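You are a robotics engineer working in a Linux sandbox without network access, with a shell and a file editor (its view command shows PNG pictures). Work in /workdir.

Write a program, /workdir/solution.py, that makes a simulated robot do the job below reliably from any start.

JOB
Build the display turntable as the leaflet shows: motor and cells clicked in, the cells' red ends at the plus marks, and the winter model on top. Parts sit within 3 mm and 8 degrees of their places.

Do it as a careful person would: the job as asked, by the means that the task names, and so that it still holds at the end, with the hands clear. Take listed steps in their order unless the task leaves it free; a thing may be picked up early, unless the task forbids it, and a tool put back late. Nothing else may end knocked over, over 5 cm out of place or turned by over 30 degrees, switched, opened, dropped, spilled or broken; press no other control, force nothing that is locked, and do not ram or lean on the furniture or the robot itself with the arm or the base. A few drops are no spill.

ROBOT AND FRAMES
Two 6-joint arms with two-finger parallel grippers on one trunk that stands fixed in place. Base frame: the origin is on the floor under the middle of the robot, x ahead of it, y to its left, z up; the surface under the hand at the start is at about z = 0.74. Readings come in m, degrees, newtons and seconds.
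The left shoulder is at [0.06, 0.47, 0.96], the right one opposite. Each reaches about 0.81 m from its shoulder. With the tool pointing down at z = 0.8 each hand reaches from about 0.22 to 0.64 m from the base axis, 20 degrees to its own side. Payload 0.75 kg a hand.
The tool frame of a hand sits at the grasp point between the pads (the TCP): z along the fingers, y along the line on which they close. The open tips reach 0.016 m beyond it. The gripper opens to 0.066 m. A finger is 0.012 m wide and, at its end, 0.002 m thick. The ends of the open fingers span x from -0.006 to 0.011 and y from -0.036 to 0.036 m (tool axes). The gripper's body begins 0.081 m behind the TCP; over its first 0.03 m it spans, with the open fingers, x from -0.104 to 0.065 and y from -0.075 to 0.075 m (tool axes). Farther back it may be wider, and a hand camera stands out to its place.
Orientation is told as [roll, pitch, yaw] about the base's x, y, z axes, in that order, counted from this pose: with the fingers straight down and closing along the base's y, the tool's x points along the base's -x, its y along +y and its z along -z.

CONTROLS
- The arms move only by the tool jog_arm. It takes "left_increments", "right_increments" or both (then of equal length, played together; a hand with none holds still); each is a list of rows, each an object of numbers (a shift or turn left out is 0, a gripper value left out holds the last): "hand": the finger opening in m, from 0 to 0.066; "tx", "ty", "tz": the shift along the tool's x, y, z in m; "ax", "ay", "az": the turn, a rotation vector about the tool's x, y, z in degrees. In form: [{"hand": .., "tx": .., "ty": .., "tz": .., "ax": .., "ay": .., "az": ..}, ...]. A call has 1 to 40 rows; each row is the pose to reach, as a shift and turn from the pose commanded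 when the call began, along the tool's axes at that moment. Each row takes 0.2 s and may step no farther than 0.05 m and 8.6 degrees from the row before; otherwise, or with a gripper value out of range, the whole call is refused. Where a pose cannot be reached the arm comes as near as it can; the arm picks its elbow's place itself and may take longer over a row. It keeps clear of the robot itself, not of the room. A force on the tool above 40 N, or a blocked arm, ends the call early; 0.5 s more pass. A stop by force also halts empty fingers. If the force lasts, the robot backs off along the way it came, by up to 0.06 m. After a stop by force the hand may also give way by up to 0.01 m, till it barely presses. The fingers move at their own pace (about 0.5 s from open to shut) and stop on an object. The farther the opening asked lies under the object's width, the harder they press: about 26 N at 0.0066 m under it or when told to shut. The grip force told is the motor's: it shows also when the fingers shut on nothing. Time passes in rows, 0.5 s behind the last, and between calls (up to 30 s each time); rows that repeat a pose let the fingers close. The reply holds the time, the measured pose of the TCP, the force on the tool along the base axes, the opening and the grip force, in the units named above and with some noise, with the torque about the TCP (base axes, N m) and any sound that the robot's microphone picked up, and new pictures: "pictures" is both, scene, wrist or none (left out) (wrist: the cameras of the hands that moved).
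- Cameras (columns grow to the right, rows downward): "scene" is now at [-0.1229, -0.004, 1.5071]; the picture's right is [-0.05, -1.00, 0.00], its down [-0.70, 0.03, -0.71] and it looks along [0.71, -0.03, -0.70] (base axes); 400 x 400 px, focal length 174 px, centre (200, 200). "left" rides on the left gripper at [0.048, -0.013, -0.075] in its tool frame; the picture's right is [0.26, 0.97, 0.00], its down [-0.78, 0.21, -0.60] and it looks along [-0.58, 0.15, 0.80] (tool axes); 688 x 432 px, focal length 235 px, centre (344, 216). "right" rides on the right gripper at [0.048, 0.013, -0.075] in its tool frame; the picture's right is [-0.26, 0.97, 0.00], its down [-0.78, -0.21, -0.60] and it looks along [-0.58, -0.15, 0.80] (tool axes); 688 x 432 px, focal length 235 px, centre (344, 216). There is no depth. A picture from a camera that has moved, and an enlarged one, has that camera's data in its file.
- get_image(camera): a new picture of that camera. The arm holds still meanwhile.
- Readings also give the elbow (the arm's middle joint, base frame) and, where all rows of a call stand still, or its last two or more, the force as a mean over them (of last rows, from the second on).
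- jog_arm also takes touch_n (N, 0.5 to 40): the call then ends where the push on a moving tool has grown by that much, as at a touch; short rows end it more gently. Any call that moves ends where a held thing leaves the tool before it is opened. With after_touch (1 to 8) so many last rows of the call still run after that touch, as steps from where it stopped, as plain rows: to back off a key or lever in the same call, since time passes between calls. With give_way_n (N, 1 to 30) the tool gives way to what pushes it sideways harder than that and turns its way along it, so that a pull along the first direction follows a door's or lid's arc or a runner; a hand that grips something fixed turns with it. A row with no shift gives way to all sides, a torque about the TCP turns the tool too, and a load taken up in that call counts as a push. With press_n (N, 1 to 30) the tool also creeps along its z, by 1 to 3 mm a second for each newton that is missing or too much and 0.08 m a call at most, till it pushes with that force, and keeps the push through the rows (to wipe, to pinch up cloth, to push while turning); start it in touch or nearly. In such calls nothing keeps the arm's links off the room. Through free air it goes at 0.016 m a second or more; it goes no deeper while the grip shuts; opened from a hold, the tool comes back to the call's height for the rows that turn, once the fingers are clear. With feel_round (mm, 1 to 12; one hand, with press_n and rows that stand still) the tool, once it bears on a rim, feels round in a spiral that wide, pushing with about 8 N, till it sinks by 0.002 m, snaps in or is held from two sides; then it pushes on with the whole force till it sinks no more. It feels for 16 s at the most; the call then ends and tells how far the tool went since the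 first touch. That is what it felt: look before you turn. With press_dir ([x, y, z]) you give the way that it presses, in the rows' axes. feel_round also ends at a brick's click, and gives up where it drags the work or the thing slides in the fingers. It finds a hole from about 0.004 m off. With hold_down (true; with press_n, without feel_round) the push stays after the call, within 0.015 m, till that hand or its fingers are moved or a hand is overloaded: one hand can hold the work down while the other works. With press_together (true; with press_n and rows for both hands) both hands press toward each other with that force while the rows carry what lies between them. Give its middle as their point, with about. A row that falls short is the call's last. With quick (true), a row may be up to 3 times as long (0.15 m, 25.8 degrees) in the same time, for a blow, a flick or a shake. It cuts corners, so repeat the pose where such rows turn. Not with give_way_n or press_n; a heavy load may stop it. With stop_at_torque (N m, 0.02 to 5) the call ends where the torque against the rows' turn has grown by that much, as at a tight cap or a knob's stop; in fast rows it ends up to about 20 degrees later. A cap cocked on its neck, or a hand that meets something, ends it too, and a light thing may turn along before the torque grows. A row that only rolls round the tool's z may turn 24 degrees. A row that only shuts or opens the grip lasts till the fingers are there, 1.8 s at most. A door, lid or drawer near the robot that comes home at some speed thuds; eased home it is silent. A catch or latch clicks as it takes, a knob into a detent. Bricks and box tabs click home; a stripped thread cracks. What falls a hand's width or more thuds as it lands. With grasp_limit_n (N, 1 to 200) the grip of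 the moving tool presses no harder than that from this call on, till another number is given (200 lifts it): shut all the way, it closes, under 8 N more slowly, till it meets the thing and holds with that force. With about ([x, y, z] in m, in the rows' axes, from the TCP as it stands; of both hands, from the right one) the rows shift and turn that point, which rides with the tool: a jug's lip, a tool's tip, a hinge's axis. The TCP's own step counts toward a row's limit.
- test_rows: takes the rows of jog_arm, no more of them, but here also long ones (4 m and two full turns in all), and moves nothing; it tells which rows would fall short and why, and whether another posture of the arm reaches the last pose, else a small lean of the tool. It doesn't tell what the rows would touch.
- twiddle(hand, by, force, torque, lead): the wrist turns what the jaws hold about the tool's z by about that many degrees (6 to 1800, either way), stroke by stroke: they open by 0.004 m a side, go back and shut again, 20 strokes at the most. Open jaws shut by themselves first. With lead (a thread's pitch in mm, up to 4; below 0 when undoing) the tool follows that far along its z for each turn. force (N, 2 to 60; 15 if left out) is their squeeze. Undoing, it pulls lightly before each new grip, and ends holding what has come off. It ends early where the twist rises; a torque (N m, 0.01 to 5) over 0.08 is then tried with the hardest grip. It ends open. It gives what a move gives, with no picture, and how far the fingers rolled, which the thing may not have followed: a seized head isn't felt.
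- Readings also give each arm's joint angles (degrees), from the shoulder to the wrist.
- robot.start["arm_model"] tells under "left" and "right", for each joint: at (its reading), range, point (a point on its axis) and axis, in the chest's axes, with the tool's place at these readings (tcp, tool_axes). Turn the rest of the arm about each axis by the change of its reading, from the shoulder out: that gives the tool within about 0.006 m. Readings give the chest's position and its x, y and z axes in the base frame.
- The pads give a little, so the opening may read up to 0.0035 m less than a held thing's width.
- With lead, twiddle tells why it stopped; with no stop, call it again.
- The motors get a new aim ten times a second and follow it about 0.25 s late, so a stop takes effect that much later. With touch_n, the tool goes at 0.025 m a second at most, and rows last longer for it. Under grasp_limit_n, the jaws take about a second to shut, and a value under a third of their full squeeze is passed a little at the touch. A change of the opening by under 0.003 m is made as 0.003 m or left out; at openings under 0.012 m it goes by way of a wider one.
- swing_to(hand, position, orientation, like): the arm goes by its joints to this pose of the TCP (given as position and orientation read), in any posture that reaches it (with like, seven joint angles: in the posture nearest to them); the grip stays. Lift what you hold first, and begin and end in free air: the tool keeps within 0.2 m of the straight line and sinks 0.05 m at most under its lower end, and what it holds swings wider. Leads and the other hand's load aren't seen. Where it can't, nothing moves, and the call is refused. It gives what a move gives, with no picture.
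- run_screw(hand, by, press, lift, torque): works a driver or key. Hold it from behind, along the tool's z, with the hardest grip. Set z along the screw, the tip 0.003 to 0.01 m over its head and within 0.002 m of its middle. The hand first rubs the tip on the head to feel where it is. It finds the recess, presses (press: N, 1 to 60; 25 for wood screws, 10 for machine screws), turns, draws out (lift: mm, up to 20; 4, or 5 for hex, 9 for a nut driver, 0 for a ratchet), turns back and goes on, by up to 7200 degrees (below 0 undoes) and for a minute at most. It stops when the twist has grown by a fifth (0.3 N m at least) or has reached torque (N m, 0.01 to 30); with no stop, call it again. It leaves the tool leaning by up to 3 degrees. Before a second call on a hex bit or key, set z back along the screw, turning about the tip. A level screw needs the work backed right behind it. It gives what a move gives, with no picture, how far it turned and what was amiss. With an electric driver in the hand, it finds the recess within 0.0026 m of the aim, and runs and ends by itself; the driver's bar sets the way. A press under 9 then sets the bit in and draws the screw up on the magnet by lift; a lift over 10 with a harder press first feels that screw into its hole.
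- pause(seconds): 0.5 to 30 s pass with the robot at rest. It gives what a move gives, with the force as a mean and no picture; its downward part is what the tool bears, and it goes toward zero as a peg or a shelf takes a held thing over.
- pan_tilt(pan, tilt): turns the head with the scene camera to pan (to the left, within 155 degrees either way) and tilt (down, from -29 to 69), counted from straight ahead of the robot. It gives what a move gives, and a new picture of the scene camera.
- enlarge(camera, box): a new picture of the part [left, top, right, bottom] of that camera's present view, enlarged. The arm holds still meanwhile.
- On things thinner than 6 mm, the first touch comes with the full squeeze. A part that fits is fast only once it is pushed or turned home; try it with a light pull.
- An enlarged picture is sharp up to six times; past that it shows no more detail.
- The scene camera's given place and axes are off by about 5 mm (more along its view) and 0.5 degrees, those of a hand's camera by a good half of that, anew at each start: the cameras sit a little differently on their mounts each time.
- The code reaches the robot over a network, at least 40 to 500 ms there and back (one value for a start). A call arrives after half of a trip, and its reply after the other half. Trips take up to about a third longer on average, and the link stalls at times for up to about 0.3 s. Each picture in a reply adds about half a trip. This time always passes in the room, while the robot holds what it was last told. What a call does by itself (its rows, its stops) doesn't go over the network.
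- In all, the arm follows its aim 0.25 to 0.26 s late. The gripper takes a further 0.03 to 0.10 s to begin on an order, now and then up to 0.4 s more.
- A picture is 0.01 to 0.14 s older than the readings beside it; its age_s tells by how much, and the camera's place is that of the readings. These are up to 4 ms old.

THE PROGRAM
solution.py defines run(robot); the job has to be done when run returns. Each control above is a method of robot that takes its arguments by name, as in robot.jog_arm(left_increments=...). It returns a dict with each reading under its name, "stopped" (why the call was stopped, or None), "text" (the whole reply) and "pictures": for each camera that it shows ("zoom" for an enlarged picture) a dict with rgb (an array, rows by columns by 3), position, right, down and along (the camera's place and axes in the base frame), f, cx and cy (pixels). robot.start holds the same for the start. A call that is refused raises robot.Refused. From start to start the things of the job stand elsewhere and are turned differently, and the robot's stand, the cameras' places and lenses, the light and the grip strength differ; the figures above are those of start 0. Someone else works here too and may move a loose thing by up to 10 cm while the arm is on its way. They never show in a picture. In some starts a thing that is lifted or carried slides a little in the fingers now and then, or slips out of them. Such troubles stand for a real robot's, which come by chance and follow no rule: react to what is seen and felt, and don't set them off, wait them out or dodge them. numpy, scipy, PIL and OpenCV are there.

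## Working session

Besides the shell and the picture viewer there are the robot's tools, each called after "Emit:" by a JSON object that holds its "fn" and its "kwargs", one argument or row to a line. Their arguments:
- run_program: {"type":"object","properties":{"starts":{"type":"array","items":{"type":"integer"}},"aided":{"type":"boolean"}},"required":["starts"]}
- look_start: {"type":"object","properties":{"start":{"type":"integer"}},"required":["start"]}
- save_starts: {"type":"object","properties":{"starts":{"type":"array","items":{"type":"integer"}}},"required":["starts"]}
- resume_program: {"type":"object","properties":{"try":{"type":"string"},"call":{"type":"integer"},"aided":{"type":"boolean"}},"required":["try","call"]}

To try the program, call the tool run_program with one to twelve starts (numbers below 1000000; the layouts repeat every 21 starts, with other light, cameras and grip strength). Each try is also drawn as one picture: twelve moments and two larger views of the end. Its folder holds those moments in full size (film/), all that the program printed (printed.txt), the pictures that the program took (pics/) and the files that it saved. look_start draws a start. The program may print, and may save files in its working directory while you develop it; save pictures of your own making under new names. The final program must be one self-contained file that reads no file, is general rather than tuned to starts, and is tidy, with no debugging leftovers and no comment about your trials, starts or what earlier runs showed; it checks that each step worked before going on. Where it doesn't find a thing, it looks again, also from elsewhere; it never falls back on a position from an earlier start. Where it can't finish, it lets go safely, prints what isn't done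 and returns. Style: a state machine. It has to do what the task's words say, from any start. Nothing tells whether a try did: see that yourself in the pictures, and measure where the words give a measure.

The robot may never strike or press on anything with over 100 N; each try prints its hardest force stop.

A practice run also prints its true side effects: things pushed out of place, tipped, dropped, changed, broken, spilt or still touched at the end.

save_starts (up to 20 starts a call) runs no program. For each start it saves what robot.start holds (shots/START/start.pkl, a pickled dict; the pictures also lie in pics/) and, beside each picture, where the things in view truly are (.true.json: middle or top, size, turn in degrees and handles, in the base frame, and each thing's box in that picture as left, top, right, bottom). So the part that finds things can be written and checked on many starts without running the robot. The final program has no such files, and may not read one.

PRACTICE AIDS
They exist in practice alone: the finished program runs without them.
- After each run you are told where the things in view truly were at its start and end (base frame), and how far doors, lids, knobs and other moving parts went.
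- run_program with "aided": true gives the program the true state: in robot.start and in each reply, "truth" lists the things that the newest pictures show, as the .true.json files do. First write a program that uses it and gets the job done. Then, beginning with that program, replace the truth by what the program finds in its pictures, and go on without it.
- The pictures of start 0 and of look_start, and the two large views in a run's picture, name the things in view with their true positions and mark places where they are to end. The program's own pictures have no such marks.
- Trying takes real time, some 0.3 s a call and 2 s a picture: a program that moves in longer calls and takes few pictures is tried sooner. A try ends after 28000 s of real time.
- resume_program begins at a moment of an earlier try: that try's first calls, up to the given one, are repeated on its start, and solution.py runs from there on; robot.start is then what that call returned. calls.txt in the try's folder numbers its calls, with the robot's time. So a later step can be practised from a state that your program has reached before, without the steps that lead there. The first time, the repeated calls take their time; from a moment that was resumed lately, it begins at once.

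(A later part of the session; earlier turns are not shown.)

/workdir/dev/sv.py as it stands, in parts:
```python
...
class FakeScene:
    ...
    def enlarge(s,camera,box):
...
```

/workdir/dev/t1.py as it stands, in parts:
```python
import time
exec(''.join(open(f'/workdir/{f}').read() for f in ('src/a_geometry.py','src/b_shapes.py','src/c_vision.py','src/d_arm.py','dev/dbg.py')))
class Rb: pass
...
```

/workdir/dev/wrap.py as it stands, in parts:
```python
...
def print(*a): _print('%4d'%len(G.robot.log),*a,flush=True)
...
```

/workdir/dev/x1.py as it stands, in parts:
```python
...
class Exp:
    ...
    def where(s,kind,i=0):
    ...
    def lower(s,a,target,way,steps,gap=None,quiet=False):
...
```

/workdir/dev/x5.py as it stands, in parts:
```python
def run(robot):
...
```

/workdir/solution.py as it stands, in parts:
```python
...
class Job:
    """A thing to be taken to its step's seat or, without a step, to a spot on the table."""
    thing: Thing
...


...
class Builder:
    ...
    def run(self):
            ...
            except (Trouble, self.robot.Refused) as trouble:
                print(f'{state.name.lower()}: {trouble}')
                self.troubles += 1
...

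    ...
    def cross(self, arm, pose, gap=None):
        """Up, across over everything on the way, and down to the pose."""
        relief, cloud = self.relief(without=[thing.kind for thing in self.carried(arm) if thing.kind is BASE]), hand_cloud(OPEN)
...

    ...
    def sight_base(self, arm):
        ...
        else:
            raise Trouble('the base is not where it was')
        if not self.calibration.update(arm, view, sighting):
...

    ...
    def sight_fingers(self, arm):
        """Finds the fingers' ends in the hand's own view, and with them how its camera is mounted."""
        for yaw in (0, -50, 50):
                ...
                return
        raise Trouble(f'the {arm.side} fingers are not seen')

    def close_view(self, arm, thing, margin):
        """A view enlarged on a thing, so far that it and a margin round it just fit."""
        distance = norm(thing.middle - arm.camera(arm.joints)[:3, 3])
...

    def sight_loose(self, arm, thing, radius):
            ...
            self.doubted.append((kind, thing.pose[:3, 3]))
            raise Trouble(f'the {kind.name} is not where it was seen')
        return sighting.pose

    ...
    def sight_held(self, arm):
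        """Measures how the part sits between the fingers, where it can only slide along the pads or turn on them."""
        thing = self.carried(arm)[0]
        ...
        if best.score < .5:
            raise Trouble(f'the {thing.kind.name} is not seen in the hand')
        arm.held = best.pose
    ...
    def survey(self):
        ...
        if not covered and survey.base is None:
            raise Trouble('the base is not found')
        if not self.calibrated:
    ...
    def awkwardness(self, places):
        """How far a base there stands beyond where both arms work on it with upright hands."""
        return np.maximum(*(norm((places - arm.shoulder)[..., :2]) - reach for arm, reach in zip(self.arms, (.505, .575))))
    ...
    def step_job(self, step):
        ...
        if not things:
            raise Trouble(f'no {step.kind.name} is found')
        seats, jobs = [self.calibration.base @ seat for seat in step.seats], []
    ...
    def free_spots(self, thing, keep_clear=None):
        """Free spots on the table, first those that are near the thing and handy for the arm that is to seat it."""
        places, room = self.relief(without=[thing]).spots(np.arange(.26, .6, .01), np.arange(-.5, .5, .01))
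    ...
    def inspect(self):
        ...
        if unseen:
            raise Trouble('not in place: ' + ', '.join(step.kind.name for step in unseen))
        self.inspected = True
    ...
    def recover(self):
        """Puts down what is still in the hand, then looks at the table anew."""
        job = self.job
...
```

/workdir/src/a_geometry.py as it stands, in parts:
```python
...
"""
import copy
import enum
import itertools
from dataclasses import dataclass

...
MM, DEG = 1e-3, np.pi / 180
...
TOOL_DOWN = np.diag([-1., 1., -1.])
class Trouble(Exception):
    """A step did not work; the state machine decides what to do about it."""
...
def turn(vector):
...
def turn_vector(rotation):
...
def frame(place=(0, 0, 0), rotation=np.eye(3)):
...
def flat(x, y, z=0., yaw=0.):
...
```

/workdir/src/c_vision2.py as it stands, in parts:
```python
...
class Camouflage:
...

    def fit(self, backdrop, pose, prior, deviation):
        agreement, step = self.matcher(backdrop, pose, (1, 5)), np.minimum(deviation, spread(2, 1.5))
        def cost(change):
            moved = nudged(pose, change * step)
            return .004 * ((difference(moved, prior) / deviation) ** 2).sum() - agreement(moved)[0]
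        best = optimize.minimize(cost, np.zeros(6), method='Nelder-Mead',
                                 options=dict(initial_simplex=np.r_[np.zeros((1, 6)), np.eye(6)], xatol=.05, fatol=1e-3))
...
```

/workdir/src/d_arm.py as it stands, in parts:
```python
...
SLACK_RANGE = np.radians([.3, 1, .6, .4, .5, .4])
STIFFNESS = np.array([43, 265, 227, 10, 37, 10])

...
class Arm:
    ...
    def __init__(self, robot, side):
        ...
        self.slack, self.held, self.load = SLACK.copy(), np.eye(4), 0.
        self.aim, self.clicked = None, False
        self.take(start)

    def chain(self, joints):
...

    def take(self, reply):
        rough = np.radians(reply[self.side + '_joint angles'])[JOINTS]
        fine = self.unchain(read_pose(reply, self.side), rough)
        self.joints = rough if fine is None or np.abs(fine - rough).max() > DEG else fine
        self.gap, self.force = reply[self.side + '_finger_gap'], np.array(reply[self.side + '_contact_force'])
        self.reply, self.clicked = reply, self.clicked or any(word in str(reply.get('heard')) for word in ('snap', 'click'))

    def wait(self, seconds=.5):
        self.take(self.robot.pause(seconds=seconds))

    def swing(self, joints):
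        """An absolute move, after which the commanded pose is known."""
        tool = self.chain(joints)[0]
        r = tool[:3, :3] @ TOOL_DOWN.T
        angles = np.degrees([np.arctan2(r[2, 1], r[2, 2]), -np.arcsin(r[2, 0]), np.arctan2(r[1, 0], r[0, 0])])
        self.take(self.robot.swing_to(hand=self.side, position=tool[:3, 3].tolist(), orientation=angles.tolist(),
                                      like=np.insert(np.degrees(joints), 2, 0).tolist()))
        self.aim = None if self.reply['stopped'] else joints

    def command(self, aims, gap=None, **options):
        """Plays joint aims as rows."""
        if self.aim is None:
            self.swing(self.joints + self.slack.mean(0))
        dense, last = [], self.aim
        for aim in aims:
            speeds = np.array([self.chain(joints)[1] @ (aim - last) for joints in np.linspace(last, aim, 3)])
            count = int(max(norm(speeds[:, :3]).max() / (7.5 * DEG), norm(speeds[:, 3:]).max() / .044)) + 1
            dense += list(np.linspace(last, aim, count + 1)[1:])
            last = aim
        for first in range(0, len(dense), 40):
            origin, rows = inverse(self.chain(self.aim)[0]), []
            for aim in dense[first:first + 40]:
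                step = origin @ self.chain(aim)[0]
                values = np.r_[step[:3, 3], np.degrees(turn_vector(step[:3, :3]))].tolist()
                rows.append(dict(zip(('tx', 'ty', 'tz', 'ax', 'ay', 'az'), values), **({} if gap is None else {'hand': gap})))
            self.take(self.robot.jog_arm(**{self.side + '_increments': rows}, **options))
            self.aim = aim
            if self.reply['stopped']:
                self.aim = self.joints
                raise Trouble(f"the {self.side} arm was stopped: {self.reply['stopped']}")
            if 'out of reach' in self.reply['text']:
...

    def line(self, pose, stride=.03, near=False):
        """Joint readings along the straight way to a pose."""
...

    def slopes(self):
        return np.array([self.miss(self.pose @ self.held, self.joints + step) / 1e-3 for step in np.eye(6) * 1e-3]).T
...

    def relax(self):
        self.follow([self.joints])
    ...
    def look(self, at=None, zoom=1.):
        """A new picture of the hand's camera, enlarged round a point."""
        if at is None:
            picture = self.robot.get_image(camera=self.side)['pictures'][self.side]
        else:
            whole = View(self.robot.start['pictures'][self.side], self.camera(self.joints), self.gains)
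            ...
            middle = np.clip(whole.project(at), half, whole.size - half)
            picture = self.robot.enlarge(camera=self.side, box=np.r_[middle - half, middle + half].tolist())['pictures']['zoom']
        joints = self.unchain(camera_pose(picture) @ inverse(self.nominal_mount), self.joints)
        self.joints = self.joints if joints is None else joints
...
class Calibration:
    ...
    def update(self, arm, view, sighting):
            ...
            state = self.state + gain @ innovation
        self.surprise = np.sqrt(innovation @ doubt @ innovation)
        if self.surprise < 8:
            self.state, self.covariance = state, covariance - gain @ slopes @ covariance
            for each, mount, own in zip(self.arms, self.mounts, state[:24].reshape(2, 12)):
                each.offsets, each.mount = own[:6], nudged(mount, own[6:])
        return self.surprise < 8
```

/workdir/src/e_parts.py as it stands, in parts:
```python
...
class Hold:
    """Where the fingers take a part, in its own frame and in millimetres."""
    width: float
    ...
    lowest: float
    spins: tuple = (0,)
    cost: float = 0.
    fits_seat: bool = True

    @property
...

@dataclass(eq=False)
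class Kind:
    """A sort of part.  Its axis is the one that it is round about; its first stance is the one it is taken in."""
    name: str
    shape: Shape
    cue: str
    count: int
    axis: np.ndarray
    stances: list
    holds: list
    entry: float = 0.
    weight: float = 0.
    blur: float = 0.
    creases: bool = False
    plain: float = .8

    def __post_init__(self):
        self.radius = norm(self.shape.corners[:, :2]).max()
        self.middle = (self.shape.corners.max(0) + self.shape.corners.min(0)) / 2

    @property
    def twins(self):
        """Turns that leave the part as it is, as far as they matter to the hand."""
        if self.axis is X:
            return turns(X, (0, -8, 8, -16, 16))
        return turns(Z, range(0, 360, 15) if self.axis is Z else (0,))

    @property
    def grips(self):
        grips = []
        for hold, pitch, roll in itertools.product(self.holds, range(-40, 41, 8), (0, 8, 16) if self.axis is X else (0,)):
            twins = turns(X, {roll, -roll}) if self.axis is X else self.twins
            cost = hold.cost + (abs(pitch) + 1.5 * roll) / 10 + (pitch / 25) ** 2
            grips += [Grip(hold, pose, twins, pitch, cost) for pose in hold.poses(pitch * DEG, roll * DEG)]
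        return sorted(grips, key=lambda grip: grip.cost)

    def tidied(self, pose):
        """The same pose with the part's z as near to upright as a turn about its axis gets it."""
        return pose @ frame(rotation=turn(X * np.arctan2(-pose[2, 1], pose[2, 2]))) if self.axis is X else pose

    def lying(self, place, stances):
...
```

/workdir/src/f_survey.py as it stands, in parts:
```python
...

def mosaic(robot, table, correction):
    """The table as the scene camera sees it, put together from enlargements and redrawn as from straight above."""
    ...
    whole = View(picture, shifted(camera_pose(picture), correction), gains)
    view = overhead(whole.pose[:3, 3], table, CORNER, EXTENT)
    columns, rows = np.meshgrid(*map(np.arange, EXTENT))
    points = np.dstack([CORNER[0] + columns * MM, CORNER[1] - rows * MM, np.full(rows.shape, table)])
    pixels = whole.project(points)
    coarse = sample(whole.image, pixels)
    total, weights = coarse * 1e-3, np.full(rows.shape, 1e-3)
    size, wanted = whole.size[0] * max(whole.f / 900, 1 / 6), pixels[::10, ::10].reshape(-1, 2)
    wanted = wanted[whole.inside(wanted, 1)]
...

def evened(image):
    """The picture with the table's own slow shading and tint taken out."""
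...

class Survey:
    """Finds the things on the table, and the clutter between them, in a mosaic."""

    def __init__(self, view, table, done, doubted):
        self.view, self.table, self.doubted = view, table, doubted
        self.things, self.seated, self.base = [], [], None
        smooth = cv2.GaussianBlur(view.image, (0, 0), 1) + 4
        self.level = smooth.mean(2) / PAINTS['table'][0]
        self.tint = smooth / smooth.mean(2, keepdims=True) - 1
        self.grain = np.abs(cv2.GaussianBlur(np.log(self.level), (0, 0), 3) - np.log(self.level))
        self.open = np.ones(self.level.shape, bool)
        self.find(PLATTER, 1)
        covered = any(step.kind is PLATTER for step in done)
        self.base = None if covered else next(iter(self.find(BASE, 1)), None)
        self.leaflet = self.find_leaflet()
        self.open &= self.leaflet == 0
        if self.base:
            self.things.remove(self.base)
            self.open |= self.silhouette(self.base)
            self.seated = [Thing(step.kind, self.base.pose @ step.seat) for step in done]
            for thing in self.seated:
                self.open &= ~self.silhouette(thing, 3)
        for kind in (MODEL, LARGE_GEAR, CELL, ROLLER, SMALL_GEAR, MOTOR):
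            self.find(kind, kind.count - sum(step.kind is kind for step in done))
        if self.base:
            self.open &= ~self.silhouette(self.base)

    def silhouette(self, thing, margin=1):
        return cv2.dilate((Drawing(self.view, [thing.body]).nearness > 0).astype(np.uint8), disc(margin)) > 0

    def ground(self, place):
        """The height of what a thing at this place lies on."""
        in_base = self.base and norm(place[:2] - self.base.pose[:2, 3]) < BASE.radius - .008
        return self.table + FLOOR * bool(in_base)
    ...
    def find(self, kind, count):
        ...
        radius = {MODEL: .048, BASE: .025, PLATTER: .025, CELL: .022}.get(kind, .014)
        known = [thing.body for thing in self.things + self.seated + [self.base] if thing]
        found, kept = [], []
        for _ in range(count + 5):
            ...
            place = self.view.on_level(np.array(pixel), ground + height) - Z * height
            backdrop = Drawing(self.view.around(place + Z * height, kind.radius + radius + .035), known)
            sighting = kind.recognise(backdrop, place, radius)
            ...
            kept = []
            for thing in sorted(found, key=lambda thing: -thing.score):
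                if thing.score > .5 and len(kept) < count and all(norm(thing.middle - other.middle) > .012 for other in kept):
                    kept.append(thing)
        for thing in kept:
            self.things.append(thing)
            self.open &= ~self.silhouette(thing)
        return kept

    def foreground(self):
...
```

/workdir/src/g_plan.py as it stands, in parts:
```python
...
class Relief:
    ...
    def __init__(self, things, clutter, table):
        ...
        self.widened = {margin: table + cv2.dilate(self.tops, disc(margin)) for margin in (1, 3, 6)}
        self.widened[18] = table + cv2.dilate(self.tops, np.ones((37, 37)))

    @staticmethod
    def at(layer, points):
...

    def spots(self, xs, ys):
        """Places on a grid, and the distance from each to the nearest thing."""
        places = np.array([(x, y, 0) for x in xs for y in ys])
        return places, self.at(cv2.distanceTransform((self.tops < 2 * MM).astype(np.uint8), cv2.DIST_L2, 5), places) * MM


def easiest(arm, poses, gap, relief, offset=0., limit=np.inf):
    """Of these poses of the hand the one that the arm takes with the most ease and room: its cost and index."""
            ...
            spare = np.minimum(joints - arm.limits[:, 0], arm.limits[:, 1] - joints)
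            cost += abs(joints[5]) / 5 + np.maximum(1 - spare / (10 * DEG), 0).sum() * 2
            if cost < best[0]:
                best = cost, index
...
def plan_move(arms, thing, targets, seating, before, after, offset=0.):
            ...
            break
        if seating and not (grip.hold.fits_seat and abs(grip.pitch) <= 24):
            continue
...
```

View /tmp/m.png

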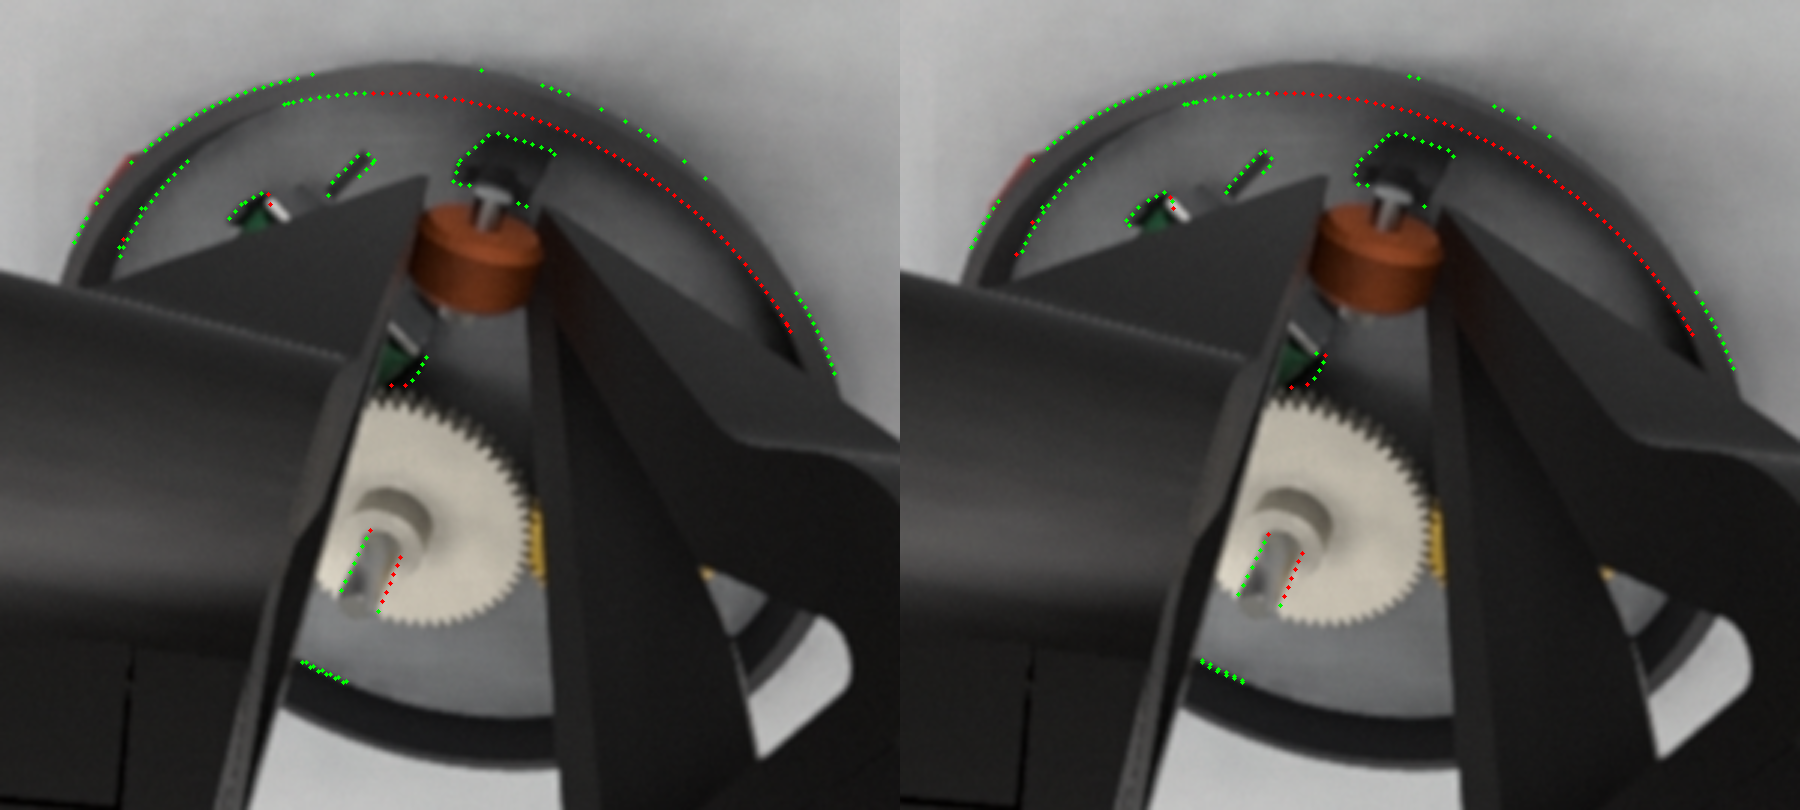

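```bash
cd /workdir; cp -r src /tmp/src_ctx5; python3 - <<'EOF'
import re
p='src/d_arm.py'; s=open(p).read()
s=s.replace("STIFFNESS = np.array([43, 265, 227, 10, 37, 10])","STIFFNESS = np.array([100, 265, 300, 100, 120, 100])\nWRIST = [3, 4, 5]")
s=s.replace("""        self.aim, self.clicked = None, False
        self.take(start)
""","""        self.clicked = False
        self.take(start)
        self.lose_aim()
""")
a=s.index("    def take(self, reply):"); b=s.index("    def line(self")
s=s[:a]+'''    def take(self, reply):
        rough = np.radians(reply[self.side + '_joint angles'])[JOINTS]
        fine = self.unchain(read_pose(reply, self.side), rough)
        self.joints = rough if fine is None or np.abs(fine - rough).max() > DEG else fine
        self.gap, self.force = reply[self.side + '_finger_gap'], np.array(reply[self.side + '_contact_force'])
        self.reply = reply
        self.listen(reply)

    def listen(self, reply):
        self.clicked = self.clicked or any(word in str(reply.get('heard')) for word in ('snap', 'click'))

    def lose_aim(self):
        """The commanded pose is only guessed from now till the next swing."""
        self.aim, self.adrift = self.joints + self.slack.mean(0), True

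    def wait(self, seconds=.5):
        self.take(self.robot.pause(seconds=seconds))

    def swing(self, joints):
        """An absolute move in free air, after which the commanded pose is known."""
        tool = self.chain(joints)[0]
        r = tool[:3, :3] @ TOOL_DOWN.T
        angles = np.degrees([np.arctan2(r[2, 1], r[2, 2]), -np.arcsin(r[2, 0]), np.arctan2(r[1, 0], r[0, 0])])
        self.take(self.robot.swing_to(hand=self.side, position=tool[:3, 3].tolist(), orientation=angles.tolist(),
                                      like=np.insert(np.degrees(joints), 2, 0).tolist()))
        self.aim, self.adrift = joints, False
        self.check_arrival()

    def check_arrival(self):
        if self.reply['stopped'] or 'out of reach' in self.reply['text']:
            self.lose_aim()
            raise Trouble(f"the {self.side} arm did not arrive: {self.reply['stopped'] or 'out of reach'}")

    def command(self, aims, gap=None, **options):
        """Plays joint aims as rows."""
        dense, last = [], self.aim
        for aim in aims:
            speeds = np.array([self.chain(joints)[1] @ (aim - last) for joints in np.linspace(last, aim, 3)])
            count = int(max(norm(speeds[:, :3]).max() / (7.5 * DEG), norm(speeds[:, 3:]).max() / .044)) + 1
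            dense += list(np.linspace(last, aim, count + 1)[1:])
            last = aim
        for first in range(0, len(dense), 40):
            origin, rows = inverse(self.chain(self.aim)[0]), []
            for aim in dense[first:first + 40]:
                step = origin @ self.chain(aim)[0]
                values = np.r_[step[:3, 3], np.degrees(turn_vector(step[:3, :3]))].tolist()
                rows.append(dict(zip(('tx', 'ty', 'tz', 'ax', 'ay', 'az'), values), **({} if gap is None else {'hand': gap})))
            self.take(self.robot.jog_arm(**{self.side + '_increments': rows}, **options))
            self.aim = aim
            self.check_arrival()

    def lead(self, joints, force):
        """How far the soft joints' aims must lie ahead for the hand to exert this force."""
        return self.chain(joints)[1][3:].T @ force / STIFFNESS

    def follow(self, path, gap=None, learn=False, extra=0.):
        """Moves through joint readings, each joint led by the lag that its friction needs that way."""
        lag = np.clip(self.aim - self.joints - self.lead(self.joints, Z * self.load), *self.slack)
        last, aims = self.joints, []
        for joints in path:
            way = np.where(np.abs(joints - last) > .03 * DEG, np.sign(joints - last), 0)
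            lag = np.where(way > 0, self.slack[1], np.where(way < 0, self.slack[0], lag))
            aims.append(joints + lag + extra + self.lead(joints, Z * self.load))
            last = joints
        self.command(aims, gap)
        if learn:
            lesson = np.repeat((.4, .25), 3) * np.clip(last - self.joints, -.5 * DEG, .5 * DEG)
            self.slack = np.clip(self.slack + np.where(way == [[-1], [1]], lesson, 0), SLACK - SLACK_RANGE, SLACK + SLACK_RANGE)
            self.slack[0] = self.slack.min(0)

'''+s[b:]
a=s.index("    def slopes(self):"); b=s.index("    def relax(self):")
s=s[:a]+'''    def approximate(self, goal, joints, free):
        """The joints, changed only in the free ones, that bring what is held nearest to the goal."""
        joints, here = joints.copy(), self.camera(joints) @ self.grip_in_camera @ self.held
        weights = np.array([.02, .02, .02, 1, 1, 1 in free])
        slopes = np.array([self.miss(here, joints + step) / 1e-3 for step in np.eye(6)[free] * 1e-3]).T
        for _ in range(4):
            joints[free] -= np.linalg.lstsq(slopes * weights[:, None], self.miss(goal, joints) * weights, rcond=None)[0]
        return joints

    def nudge(self, goal, leeway, share=1., **options):
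        """A small move, by that share of the height, that spares the sticky joints as far as the leeway in height allows."""
        for free in (WRIST, [1] + WRIST, [1, 2] + WRIST, [0, 1, 2] + WRIST):
            joints = self.approximate(goal, self.joints, free)
            left = self.miss(goal, joints)
            if norm(left[:3]) < 1.6 * DEG and abs(left[5]) < leeway:
                break
        if share < 1:
            joints = self.approximate(goal, self.joints + share * (joints - self.joints), WRIST)
        rows = 2 + int(share * norm(self.miss(goal)[3:]) / .005)
        self.follow(np.linspace(self.joints, joints, rows + 1)[1:], **options)

    def settle(self, goal, within=1.5 * MM, leeway=2.5 * MM):
        """Corrects in free air till the goal is met."""
        for _ in range(6):
            miss = self.miss(goal)
            if norm(miss[3:5]) < within and abs(miss[5]) < leeway and norm(miss[:3]) < 2 * DEG:
                return
            self.nudge(goal, leeway, learn=True)

    def rise(self, height):
        """Goes straight up to this height of the fingers' end, or as far as the arm reaches."""
        for _ in range(3):
            pose = self.pose
            steps = np.arange(height - pose[2, 3], 4 * MM, -5 * MM)
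            goal = next((shifted(pose, Z * step) for step in steps if self.solve(shifted(pose, Z * step), self.joints) is not None), None)
            if goal is None:
                return
            self.follow(self.line(goal, .008, near=True))

    def sink(self, goal, depth=0., step=3 * MM, guided=-np.inf):
        """Goes down over the goal in small steps, to that depth or till it bears; gives the height left.

        Below the height from which it is guided, it no longer steers sideways."""
        stalls, idle = 0, max(self.force[2], 2)
        for _ in range(60):
            miss = self.miss(goal)
            height = miss[5]
            if height < MM - depth or stalls > 3 or stalls > 1 and self.force[2] > idle + 7:
                break
            target = shifted(goal, miss[3:] * (1, 1, 0) * (height < guided) - Z * depth)
            self.nudge(target, .5 * MM, min(step / (height + depth), 1), extra=np.eye(6)[1] * stalls * .3 * DEG)
            stalls = stalls + 1 if height - self.miss(goal)[5] < .6 * MM else max(stalls - 1, 0)
        return self.miss(goal)[5]

    def press(self, force):
        """Pushes straight down, giving way sideways, till it feels that force or hears a click."""
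        for _ in range(8):
            if self.clicked or self.force[2] > force - 2:
                return
            change = self.force * (.7, .7, 0) - Z * min(force - self.force[2], 8)
            try:
                self.command(np.linspace(self.aim, self.aim + self.lead(self.joints, change), 4)[1:])
            except Trouble:
                return

'''+s[b:]
s=s.replace('''        if at is None:
            picture = self.robot.get_image(camera=self.side)['pictures'][self.side]
        else:''','''        if at is None:
            reply = self.robot.get_image(camera=self.side)
        else:''').replace('''            picture = self.robot.enlarge(camera=self.side, box=np.r_[middle - half, middle + half].tolist())['pictures']['zoom']
''','''            reply = self.robot.enlarge(camera=self.side, box=np.r_[middle - half, middle + half].tolist())
        self.listen(reply)
        picture = reply['pictures'][self.side if at is None else 'zoom']
''')
s=s.replace('''        self.surprise = np.sqrt(innovation @ doubt @ innovation)
        if self.surprise < 8:
            self.state''','''        expected = innovation @ doubt @ innovation < 8 ** 2
        if expected:
            self.state''').replace("        return self.surprise < 8\n","        return expected\n")
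open(p,'w').write(s)
EOF
python3 - <<'EOF'
import pickle,numpy as np
log=pickle.load(open('/workdir/runs/017_start4/log.pkl','rb'))
# platter attempt: heights and forces
import subprocess
print(subprocess.run("grep -n 'platter' /workdir/runs/017_start4/printed.txt | grep -v 'model 0' | cut -c1-200; awk '$1>1480 && $1<1556' /workdir/runs/017_start4/printed.txt | grep sink | cut -c1-420",shell=True,capture_output=True,text=True).stdout)
EOF
```

```text
384:1345 FETCH t=1679/1969 platter right seat cost 5.2 pitch -24 [571.9 -262.2 739.7 | 0.2 0.6 -0.0]
385:1347     loose platter 0.56 1.00 mm[1.36 -1.15 1.82] deg[-0.1 -0.9 0.1] z 1.6
386:1349     loose platter 0.99 0.99 mm[0.18 -0.48 0.12] deg[0.1 -0.0 0.0] z 1.8
387:1356     loose platter 1.00 0.99 mm[-0.04 -0.03 0.12] deg[-0.0 -0.0 0.0] z 1.9
390:1370 fetch: the fingers do not get down round the platter
395:1384 FETCH t=1726/2013 platter right seat cost 5.2 pitch -24 [571.8 -262.1 739.8 | 0.2 0.6 -0.0]
396:1386     loose platter 0.56 1.00 mm[1.51 -1.30 1.67] deg[-0.1 -0.9 -0.0] z 1.6
397:1388     loose platter 1.00 1.00 mm[0.21 0.08 0.11] deg[0.1 0.0 0.0] z 1.7
398:1391     loose platter 0.99 1.00 mm[-0.14 -0.44 0.01] deg[-0.0 0.0 0.0] z 1.8
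401:1459 fetch: the fingers do not get down round the platter
406:1473 FETCH t=1834/2088 platter right seat cost 5.2 pitch -24 [571.8 -262.2 739.8 | 0.2 0.6 -0.0]
407:1475     loose platter 0.54 1.00 mm[1.68 -1.41 1.75] deg[-0.1 -0.9 0.1] z 1.7
408:1477     loose platter 0.99 0.99 mm[-0.22 0.28 -0.16] deg[-0.0 0.1 0.0] z 1.6
409:1480     loose platter 0.99 0.99 mm[-0.01 -0.49 0.23] deg[0.0 -0.0 0.0] z 1.8
413:1516     held platter 1.00 mm[0.19 -0.22 0.56] deg[0.2 -0.1 -0.1] gap 35.4
414:1527     held platter 0.99 mm[-0.05 -0.08 0.02] deg[-0.1 0.1 0.0] gap 35.4
415:1536     held platter 1.00 mm[-0.03 -0.03 0.01] deg[-0.0 0.0 0.0] gap 35.4
418:1555     sits platter False 0.09 mm[0.26 -0.60 -4.86] deg[2.9 0.6 -1.0]
419:1555 check: the platter does not sit in its place
445:1633 Not done: platter, model
1484     sink mm[-1.73 -0.41 5.04] deg[-0.5 1.5 0.6] F [-4.8 -1.6  1.4] | 3
1502     sink mm[-1.92 2.43 0.85] deg[-0.4 1.4 0.7] F [-4.6 -1.7  1.6] | 18
1550     sink mm[1.14 -0.12 -3.20] deg[-0.1 -0.2 0.4] F [-4.4 -7.7  0. ] | 0.7,-0.0,29.8 1.7,1.4,27.2 0.1,-1.0,23.1 1.7,1.5,23.4 -0.0,-0.3,19.7 1.4,-0.1,17.3 1.4,0.7,16.0 0.7,-2.0,10.0 1.8,-0.4,7.3 1.1,0.9,5.0 0.7,-1.8,2.1 1.2,-0.5,1.8 1.5,-0.2,0.7 1.1,-0.1,-3.2
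```

```bash
cd /workdir; python3 - <<'EOF'
p='src/d_arm.py'; s=open(p).read()
s=s.replace('''            if goal is None:
                return
            self.follow(self.line(goal, .008, near=True))
''','''            if goal is None:
                break
            self.follow(self.line(goal, .008, near=True))
        if self.adrift:
            self.swing(self.aim)
''')
open(p,'w').write(s.rstrip('\n')+'\n')

p='src/e_parts.py'; s=open(p).read()
s=s.replace('''    """Where the fingers take a part, in its own frame and in millimetres."""''','''    """Where the fingers take a part, in its own frame and in millimetres; how far the hand may lean to seat it so."""''')
s=s.replace('''    spins: tuple = (0,)
    cost: float = 0.
    fits_seat: bool = True
''','''    spins: tuple = (0,)
    cost: float = 0.
    lean: float = 24
''')
a=s.index("@dataclass(eq=False)\nclass Kind"); b=s.index("@dataclass(eq=False)\nclass Thing")
s=s[:a]+'''@dataclass(eq=False)
class Kind:
    """A sort of part.  Its axis is the one that it is round about; its first stance is the one it is taken in."""
    name: str
    shape: Shape
    cue: str
    count: int
    axis: np.ndarray
    stances: list
    holds: list
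    flips: tuple = (0,)
    weight: float = 0.
    blur: float = 0.
    creases: bool = False
    plain: float = .75

    def __post_init__(self):
        self.radius = norm(self.shape.corners[:, :2]).max()
        self.middle = (self.shape.corners.max(0) + self.shape.corners.min(0)) / 2

    @property
    def twins(self):
        """Turns that leave the part as it is, as far as they matter to the hand."""
        if self.axis is X:
            return turns(X, (0, -8, 8, -16, 16))
        return turns(Z, range(0, 360, 15) if self.axis is Z else (0,))

    @property
    def grips(self):
        grips = []
        for hold, pitch, roll in itertools.product(self.holds, range(-48, 49, 8), (0, 8, 16) if self.axis is X else (0,)):
            twins = turns(X, {roll, -roll}) if self.axis is X else self.twins
            cost = hold.cost + (abs(pitch) + 1.5 * roll) / 10 + (pitch / 25) ** 2
            grips += [Grip(hold, pose, twins, pitch, cost) for pose in hold.poses(pitch * DEG, roll * DEG)]
        return sorted(grips, key=lambda grip: grip.cost)

    def aligned(self, pose, like):
        """Of the poses that look the same as this one, the nearest to another."""
        pose = max((pose @ flip for flip in turns(Z, self.flips)), key=lambda each: each[:3, 0] @ like[:3, 0])
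        if self.axis is X:
            return pose @ frame(rotation=turn(X * np.arctan2(-pose[2, 1], pose[2, 2])))
        if self.axis is Z and pose[:3, 2] @ like[:3, 2] > 0:
            return frame(pose[:3, 3], turn(between(like[:3, 2], pose[:3, 2])) @ like[:3, :3])
        return pose

    def lying(self, place, stances):
        """The poses that it may have at this place on the ground."""
        return [flat(*place, yaw * DEG) @ each for each in stances
                for yaw in ((0,) if self.axis is not None and abs(each[2, :3] @ self.axis) > .99 else range(0, 360, 12))]

    def search(self, backdrop, poses, radius):
        return [search(backdrop, self.shape, poses, radius, self.blur).pose]

    def fit(self, backdrop, pose, deviation):
        return fit(backdrop, self.shape, pose, pose, deviation, self.blur, creases=self.creases)

    def locate(self, backdrop, poses, radius):
        """The best sighting near the poses: as they lie, or raised or tilted if that is clearly better."""
        deviation = spread([.1, .1, .1 if len(poses) == 1 and self.axis is Z else 10], [10, 10, .05])
        best = max((self.fit(backdrop, pose, deviation) for pose in self.search(backdrop, poses, radius)), key=by_score)
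        for tilt, gain in ((.1, .08), (8, .12)):
            free = self.fit(backdrop, best.pose, np.maximum(deviation, spread([tilt, tilt, .1], 5)))
            best = free if free.score > best.score + gain else best
        return Sighting(self.aligned(best.pose, best.pose), best.score)

    def recognise(self, backdrop, place, radius):
        """The best sighting near a place on the ground, in whatever stance."""
        proper = self.locate(backdrop, self.lying(place, self.stances[:1]), radius)
        if proper.score > .85 or len(self.stances) == 1:
            return proper
        tumbled = self.locate(backdrop, self.lying(place, self.stances[1:]), radius)
        return tumbled if tumbled.score > proper.score + .1 else proper


class Model(Kind):
    def __post_init__(self):
        super().__post_init__()
        self.markings = Camouflage(self.shape)

    def search(self, backdrop, poses, radius):
        return self.markings.search(backdrop, poses, radius)

    def fit(self, backdrop, pose, deviation):
        return self.markings.fit(backdrop, pose, deviation)


def by_score(sighting):
    return sighting.score


ACROSS, LENGTHWISE, NEVER = (0, 180), (90, 270), -1


def askew(spins, degrees):
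    return [spin + side * degrees for spin in spins for side in (1, -1)]


BASE = Kind('base', base_shape(), 'dark', 1, None, [stance(FLOOR / MM)], [Hold(8, 42, 33, range(0, 360, 20))], weight=4)
PLATTER = Kind('platter', platter_shape(), 'felt', 1, Z, [stance(0)], [Hold(36, 31, 24.5)], weight=1.5)
MODEL = Model('model', model_shape(), 'winter', 1, None, [stance(0)],
              [Hold(50, 33, 24, LENGTHWISE), Hold(54, 33, 24, askew(LENGTHWISE, 20), 6, NEVER)], weight=.5)
LARGE_GEAR = Kind('large gear', gear_shape(28.85, 9, 4.3, 'white'), 'white', 1, Z, [stance(0), stance(13, 180)],
                  [Hold(18, 11.5, 6.8, lean=16)], blur=MM)
SMALL_GEAR = Kind('small gear', gear_shape(17.6, 7, 3.2, 'yellow'), 'yellow', 1, Z, [stance(0), stance(13, 180)],
                  [Hold(14, 11.5, 6.8, lean=16)], blur=MM)
CELL = Kind('cell', cell_shape(), 'green', 2, X, [stance(7)],
            [Hold(14, 0, -5.2, ACROSS), Hold(50, 0, -5.5, LENGTHWISE, 2, NEVER),
             Hold(15, 0, -5.5, askew(ACROSS, 22), 5, NEVER)], blur=.5 * MM)
ROLLER = Kind('roller', roller_shape(), 'orange', 3, X, [stance(9), stance(9.3, 55)],
              [Hold(18, 0, -5.2, ACROSS), Hold(19, 0, -7, LENGTHWISE + ACROSS, 2, NEVER),
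               Hold(19, 0, -7, askew(ACROSS, 30) + askew(ACROSS, 60), 5, NEVER)], ACROSS, blur=.25 * MM, creases=True, plain=.68)
MOTOR = Kind('motor', motor_shape(), 'brass', 1, Z, [stance(0), stance(12, 90)],
             [Hold(24, 15, 10.5), Hold(24, 11, 2, cost=3, lean=NEVER)], blur=.8 * MM, creases=True, plain=.62)


@dataclass(eq=False)
class Step:
    """One part's seat in the base's frame.  Coming down, the part first can touch at the entry, and is guided lower down."""
    kind: Kind
    seat: np.ndarray
    entry: float
    guided: float
    clicks: bool = False

    @property
    def seats(self):
        return [self.seat @ flip @ twin for flip in turns(Z, self.kind.flips) for twin in self.kind.twins]


STEPS = [*(Step(CELL, spot(0, y, 8.6), 12.7 * MM, 8.5 * MM, clicks=True) for y in BAYS),
         Step(MOTOR, spot(*RING, .5), 6.4 * MM, 3.5 * MM, clicks=True),
         Step(LARGE_GEAR, spot(0, 0, 18), 32 * MM, 26 * MM),
         Step(SMALL_GEAR, spot(*POST, 18), 15 * MM, 10 * MM),
         *(Step(ROLLER, spot(0, 0, 0, degrees) @ spot(72, 0, 27), 12.4 * MM, 4 * MM) for degrees in FORKS),
         Step(PLATTER, spot(0, 0, 18), 19 * MM, 8 * MM),
         Step(MODEL, spot(0, 0, 39), 16 * MM, 10 * MM)]
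COVER = STEPS[-2]


'''+s[b:]
open(p,'w').write(s.rstrip('\n')+'\n')

p='src/c_vision2.py'; s=open(p).read()
s=s.replace("    def fit(self, backdrop, pose, prior, deviation):","    def fit(self, backdrop, pose, deviation):").replace('''            moved = nudged(pose, change * step)
            return .004 * ((difference(moved, prior) / deviation) ** 2).sum() - agreement(moved)[0]
''','''            return .004 * ((change * step / deviation) ** 2).sum() - agreement(nudged(pose, change * step))[0]
''')
open(p,'w').write(s.rstrip('\n')+'\n')

p='src/g_plan.py'; s=open(p).read()
s=s.replace('''            cost += abs(joints[5]) / 5 + np.maximum(1 - spare / (10 * DEG), 0).sum() * 2
''','''            cost += abs(joints[5]) / 5 + abs(joints[3]) / (45 * DEG) + max(3 - joints[4] / (15 * DEG), 0)
            cost += np.maximum(1 - spare / (10 * DEG), 0).sum() * 2
''').replace("        if seating and not (grip.hold.fits_seat and abs(grip.pitch) <= 24):","        if seating and abs(grip.pitch) > grip.hold.lean:")
s=s.replace('''def easiest(arm''','''def off_way(places, start, end):
    """The level distances of places from the straight way between two others."""
    way, places = (end - start)[..., :2], (places - start)[..., :2]
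    share = np.clip((places * way).sum(-1) / np.maximum(norm(way) ** 2, 1e-9), 0, 1)
    return norm(places - share[..., None] * way)


def easiest(arm''')
s=s.replace('''        self.widened[18] = table + cv2.dilate(self.tops, np.ones((37, 37)))
''','''        self.widened[18] = table + cv2.dilate(self.tops, np.ones((37, 37)))
        self.distances = cv2.distanceTransform((self.tops < 2 * MM).astype(np.uint8), cv2.DIST_L2, 5) * MM
''').replace('''    def spots(self, xs, ys):
        """Places on a grid, and the distance from each to the nearest thing."""
        places = np.array([(x, y, 0) for x in xs for y in ys])
        return places, self.at(cv2.distanceTransform((self.tops < 2 * MM).astype(np.uint8), cv2.DIST_L2, 5), places) * MM
''','''    def free(self, places):
        """The distance from each place to the nearest thing."""
        return self.at(self.distances, places)
''')
open(p,'w').write(s.rstrip('\n')+'\n')

p='src/f_survey.py'; s=open(p).read()
s=s.replace('''def mosaic(robot''','''def table_points(table):
    columns, rows = np.meshgrid(*map(np.arange, EXTENT))
    return np.dstack([CORNER[0] + columns * MM, CORNER[1] - rows * MM, np.full(rows.shape, table)])


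def mosaic(robot''').replace('''    view = overhead(whole.pose[:3, 3], table, CORNER, EXTENT)
    columns, rows = np.meshgrid(*map(np.arange, EXTENT))
    points = np.dstack([CORNER[0] + columns * MM, CORNER[1] - rows * MM, np.full(rows.shape, table)])
    pixels = whole.project(points)
    coarse = sample(whole.image, pixels)
    total, weights = coarse * 1e-3, np.full(rows.shape, 1e-3)
''','''    view, points = overhead(whole.pose[:3, 3], table, CORNER, EXTENT), table_points(table)
    pixels = whole.project(points)
    coarse = sample(whole.image, pixels)
    total, weights = coarse * 1e-3, np.full(EXTENT[::-1], 1e-3)
''').replace('''def evened(image):''','''def from_above(view, table):
    """The table as a hand's camera sees it, redrawn as from straight above and blank where it is not seen."""
    above, pixels = overhead(view.pose[:3, 3], table, CORNER, EXTENT), view.project(table_points(table))
    hidden = cv2.dilate((Drawing(view, []).nearness > 0).astype(np.uint8), disc(8))
    image, shown = sample(view.image, pixels), view.inside(pixels) & (sample(hidden, pixels) == 0)
    image[~shown] = np.median(image[shown], 0)
    above.image = evened(image)
    return above


def evened(image):''')
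a=s.index("class Survey:"); b=s.index("    def silhouette")
s=s[:a]+'''class Survey:
    """Finds the things on the table, and the clutter between them, in a view from above."""

    def __init__(self, view, table, doubted):
        self.view, self.table, self.doubted = view, table, doubted
        self.known, self.base, self.leaflet = [], None, 0.
        smooth = cv2.GaussianBlur(view.image, (0, 0), 1) + 4
        self.level = smooth.mean(2) / PAINTS['table'][0]
        self.tint = smooth / smooth.mean(2, keepdims=True) - 1
        self.grain = np.abs(cv2.GaussianBlur(np.log(self.level), (0, 0), 3) - np.log(self.level))
        self.open = np.ones(self.level.shape, bool)

    def take_stock(self, done):
        """All things but the base and those of the steps done.  Where no base shows, the platter may lie on it."""
        things = self.find(PLATTER, 1)
        self.base = None if COVER in done else next(iter(self.find(BASE, 1)), None)
        self.leaflet = self.find_leaflet()
        self.open &= self.leaflet == 0
        if self.base:
            self.open |= self.silhouette(self.base)
            self.explain([Thing(step.kind, self.base.pose @ step.seat) for step in done], 3)
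        for kind in (MODEL, LARGE_GEAR, CELL, ROLLER, SMALL_GEAR, MOTOR):
            things += self.find(kind, kind.count - sum(step.kind is kind for step in done))
        if self.base:
            self.open &= ~self.silhouette(self.base)
        return things

    def explain(self, things, margin=1):
        for thing in things:
            self.known.append(thing.body)
            self.open &= ~self.silhouette(thing, margin)

'''+s[b:]
s=s.replace('''        known = [thing.body for thing in self.things + self.seated + [self.base] if thing]
''','').replace("kind.radius + radius + .035), known)","kind.radius + radius + .035), self.known)").replace('''        for thing in kept:
            self.things.append(thing)
            self.open &= ~self.silhouette(thing)
        return kept
''','''        self.explain(kept)
        return kept
''').replace("sorted(found, key=lambda thing: -thing.score)","sorted(found, key=by_score, reverse=True)")
open(p,'w').write(s.rstrip('\n')+'\n')
EOF
cat > src/h_builder.py <<'EOF'


# ---------------------------------------------------------------- the state machine

class State(enum.Enum):
    (SURVEY, CALIBRATE, CHOOSE, SEARCH, FETCH, GRASP, DRAG, SET_DOWN, CARRY, LINE_UP, SEAT, PRESS, CHECK, INSPECT,
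     RECOVER, GIVE_UP, DONE) = range(17)


@dataclass
class Job:
    """A thing to be taken to its step's seat or, without a step, to a spot on the table."""
    thing: Thing
    plan: Plan
    step: Step = None
    spot: np.ndarray = None
    gripped: bool = False
    seat: np.ndarray = None
    goal: np.ndarray = None
    tries: int = 0
    misses: list = field(default_factory=list)

    @property
    def arm(self):
        return self.plan.arm

    @property
    def kind(self):
        return self.thing.kind

    def count_try(self):
        self.tries += 1
        if self.tries > 40:
            raise Trouble(f'no headway is made with the {self.kind.name}')


def spot_poses(thing, place):
    """The ways in which a thing may be set down at a place; the base keeps its direction."""
    yaws = [heading(thing.pose[:3, 0])] if thing.kind is BASE else np.radians(range(0, 360, 15))
    return [flat(*place, yaw) @ thing.kind.stances[0] for yaw in yaws]


def grid(xs, ys, height):
    return np.array([(x, y, height) for x in xs for y in ys])


class Builder:
    def __init__(self, robot):
        self.robot = robot
        self.left, self.right = self.arms = [Arm(robot, side) for side in ('left', 'right')]
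        self.calibration = Calibration(self.arms, .74)
        self.correction, self.calibrated = np.zeros(3), False
        self.loose, self.clutter, self.doubted = [], 0., []
        self.done, self.clicked, self.job = [], [], None
        self.inspected, self.troubles = False, 0

    def run(self):
        state = State.SURVEY
        for count in itertools.count():
            if state is State.DONE:
                return
            if self.troubles > 30 or count > 1000:
                state = State.GIVE_UP
            try:
                state = getattr(self, state.name.lower())()
            except (Trouble, self.robot.Refused) as trouble:
                print(f'{state.name.lower()}: {trouble}')
                self.troubles += 1
                state = State.DONE if state is State.GIVE_UP else State.RECOVER

    # What is known

    @property
    def table(self):
        return self.calibration.table

    @property
    def base(self):
        return self.calibration.base

    @property
    def to_do(self):
        return [step for step in STEPS if step not in self.done]

    def seated(self, base, but=None):
        return [Thing(step.kind, base @ step.seat) for step in self.done if step is not but]

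    def relief(self, without=()):
        things = self.loose + self.seated(self.base) + [Thing(BASE, self.base)]
        return Relief([thing for thing in things if thing not in without and thing.kind not in without], self.clutter, self.table)

    def carried(self, arm):
        job = self.job
        return [Thing(job.kind, arm.pose @ arm.held)] if job and job.gripped and job.arm is arm else []

    def grounds(self, pose):
        """The heights on which a thing at this place may lie."""
        gap = apart(pose, self.base) - BASE.radius
        return self.table + np.array([0] * int(gap > -.008) + [8, 16, 24, 32, 40] * int(gap < .008)) * MM

    # Moving about

    def park(self, arm):
        pose = frame((.28, .5 * arm.sign, 1.03), TOOL_DOWN)
        if norm(arm.pose[:3, 3] - pose[:3, 3]) > .04:
            self.cross(arm, pose)

    def travel(self, arm, pose, gap=None):
        self.park(self.right if arm is self.left else self.left)
        self.cross(arm, pose, gap)

    def cross(self, arm, pose, gap=None):
        """Up, across over everything on the way, and down to the pose."""
        relief, cloud = self.relief(), hand_cloud(OPEN)
        for thing in self.carried(arm):
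            corners = carry(arm.held, thing.kind.shape.corners)
            cloud = np.r_[cloud, corners, (corners + arm.held[:3, 3]) / 2]
        way = [arm.camera(joints) @ arm.grip_in_camera for joints in [arm.joints] + arm.line(pose)]
        level = min(max(each[2, 3] - relief.room(carry(each, cloud), 18) for each in way) + .018, self.table + .17)
        arm.rise(level)
        above = next((shifted(pose, Z * step) for step in np.arange(level - pose[2, 3], 4 * MM, -5 * MM)
                      if arm.solve(shifted(pose, Z * step)) is not None), None)
        if above is not None:
            arm.move(above, gap)
        arm.move(pose, gap, .03 if above is None else .01)

    def tour(self, arm, target, outlooks):
        """Takes the hand to each outlook on the target that it reaches: a turn, a distance short of it and a height."""
        outward = unit((target - arm.shoulder) * (1, 1, 0))
        relief, cloud = self.relief(), hand_cloud(OPEN)
        for swing, back, height in outlooks:
            back = max(back, (target - arm.shoulder) @ outward - .64)
            facing = turn(Z * (heading(outward) + (np.clip(swing, -50, 50) if back > .09 else swing) * DEG)) @ TOOL_DOWN
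            for lean in range(0, 33, 4):
                pose = frame(target + Z * height - outward * back, turn(np.cross(outward, Z) * lean * DEG) @ facing)
                if arm.stretch(pose) < .585 and arm.solve(pose) is not None and relief.room(carry(pose, cloud), 18) > .015:
                    self.travel(arm, pose, OPEN)
                    yield
                    break

    def let_go(self, arm):
        arm.load = 0.
        arm.relax()
        arm.grip(np.clip(arm.gap + 8 * MM, 16 * MM, OPEN))
        self.job.gripped, arm.held = False, np.eye(4)
        arm.rise(arm.pose[2, 3] + .045)

    def abandon_job(self):
        """Lowers what is still in the hand till it bears, and lets go of it."""
        job = self.job
        if job.gripped and job.arm.gap > 3 * MM and job.kind is not BASE:
            pose = self.carried(job.arm)[0].pose
            with contextlib.suppress(Trouble):
                job.arm.sink(shifted(pose, Z * (self.table - pose[2, 3])), 3 * MM, 5 * MM, np.inf)
        self.let_go(job.arm)
        self.job = None

    # Looking with the hands

    def sight_base(self, arm):
        """Fits the base, or the platter on it, in the hand's view and feeds the calibration; gives the base as this hand sees it."""
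        view, covered = arm.look(), COVER in self.done
        shape, lift = (PLATTER.shape, COVER.seat) if covered else (BASE.shape, np.eye(4))

        def backdrop(base):
            return Drawing(view, [thing.body for thing in self.seated(base, but=COVER)[8 * covered:] + self.carried(arm)])

        for radius, yaws in ((.012, (0,)), (.045, (0,) if covered else range(-24, 25, 6))):
            pose = search(backdrop(self.base), shape, [self.base @ lift @ twist for twist in turns(Z, yaws)], radius).pose
            for _ in range(2):
                sighting = fit(backdrop(pose @ inverse(lift)), shape, pose, pose, spread(5, 15))
                pose = sighting.pose
            sighting.pose = COVER.kind.aligned(pose, self.base) @ inverse(lift) if covered else pose
            if sighting.score < .5 or sighting.count < 80:
                continue
            if not self.calibration.update(arm, view, sighting):
                if sighting.score < .7:
                    continue
                self.calibration.base_moved(sighting.pose)
                self.calibration.update(arm, view, sighting)
            return arm.camera(arm.joints) @ inverse(view.pose) @ sighting.pose
        raise Trouble('the base is not where it was')

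    def look_round_base(self, arm):
        for _ in self.tour(arm, self.base[:3, 3], ((0, .06, .11), (80, .03, .1), (-80, .03, .1), (160, 0, .11), (0, .14, .09))):
            self.sight_base(arm)

    def sight_fingers(self, arm):
        """Finds the fingers' ends in the hand's own view, and with them how its camera is mounted."""
        for yaw in (0, -50, 50):
            self.travel(arm, frame((.3, .35 * arm.sign, .96), turn(Z * yaw * DEG) @ TOOL_DOWN), OPEN)
            view, shape = arm.look(), fingertips_shape(arm.gap)
            view.screens = []
            backdrop, expected = Drawing(view, []), view.pose @ arm.grip_in_camera
            start = search(backdrop, shape, [expected], .012, level=False).pose
            sighting = fit(backdrop, shape, start, expected, spread(.1, 3), reaches=(8, 6, 4, 3, 2.5))
            if sighting.score > .7:
                arm.grip_in_camera = inverse(view.pose) @ sighting.pose
                arm.mount = TIPS @ inverse(arm.grip_in_camera)
                return
        raise Trouble(f'the {arm.side} fingers are not seen')

    @staticmethod
    def close_view(arm, thing, margin):
        """A view enlarged on a thing, so far that it and a margin round it just fit."""
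        distance = norm(thing.middle - arm.camera(arm.joints)[:3, 3])
        return arm.look(thing.middle, np.clip(.85 * distance / (thing.kind.radius + margin), 1, 2.2))

    def sight_loose(self, arm, thing, radius):
        """The pose of a thing that is expected within the radius of where it was seen: flat on the ground, if that fits."""
        kind = thing.kind
        if kind is BASE:
            return self.sight_base(arm)
        view = self.close_view(arm, thing, radius + .01)
        backdrop = Drawing(view, [other.body for other in self.seated(self.base) + [Thing(BASE, self.base)]])
        swings = range(-36, 37, 12) if radius > .01 and kind.axis is not Z else (0,)
        places = [np.r_[thing.pose[:2, 3], ground] for ground in self.grounds(thing.pose)]
        guesses = [flat(*places[0], heading(thing.pose[:3, 0])) @ kind.stances[0], thing.pose]
        best = Sighting(thing.pose, 0.)
        for guess in guesses[:1 + (norm(difference(*guesses) / spread(3, 2)) > 1)]:
            sighting = kind.locate(backdrop, [nudged(guess, np.r_[Z * swing * DEG, 0, 0, 0]) for swing in swings], radius)
            best = sighting if sighting.score > best.score + .06 else best
        for place in places:
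            if best.score < kind.plain:
                sighting = kind.recognise(backdrop, place, max(radius, .012))
                best = sighting if sighting.score > best.score + .06 else best
        if best.score < .52:
            self.doubted.append((kind, thing.pose[:3, 3]))
            raise Trouble(f'the {kind.name} is not where it was seen')
        return kind.aligned(best.pose, thing.pose)

    def sight_held(self, arm):
        """Measures how the part sits between the fingers, where it can only slide along the pads or turn on them."""
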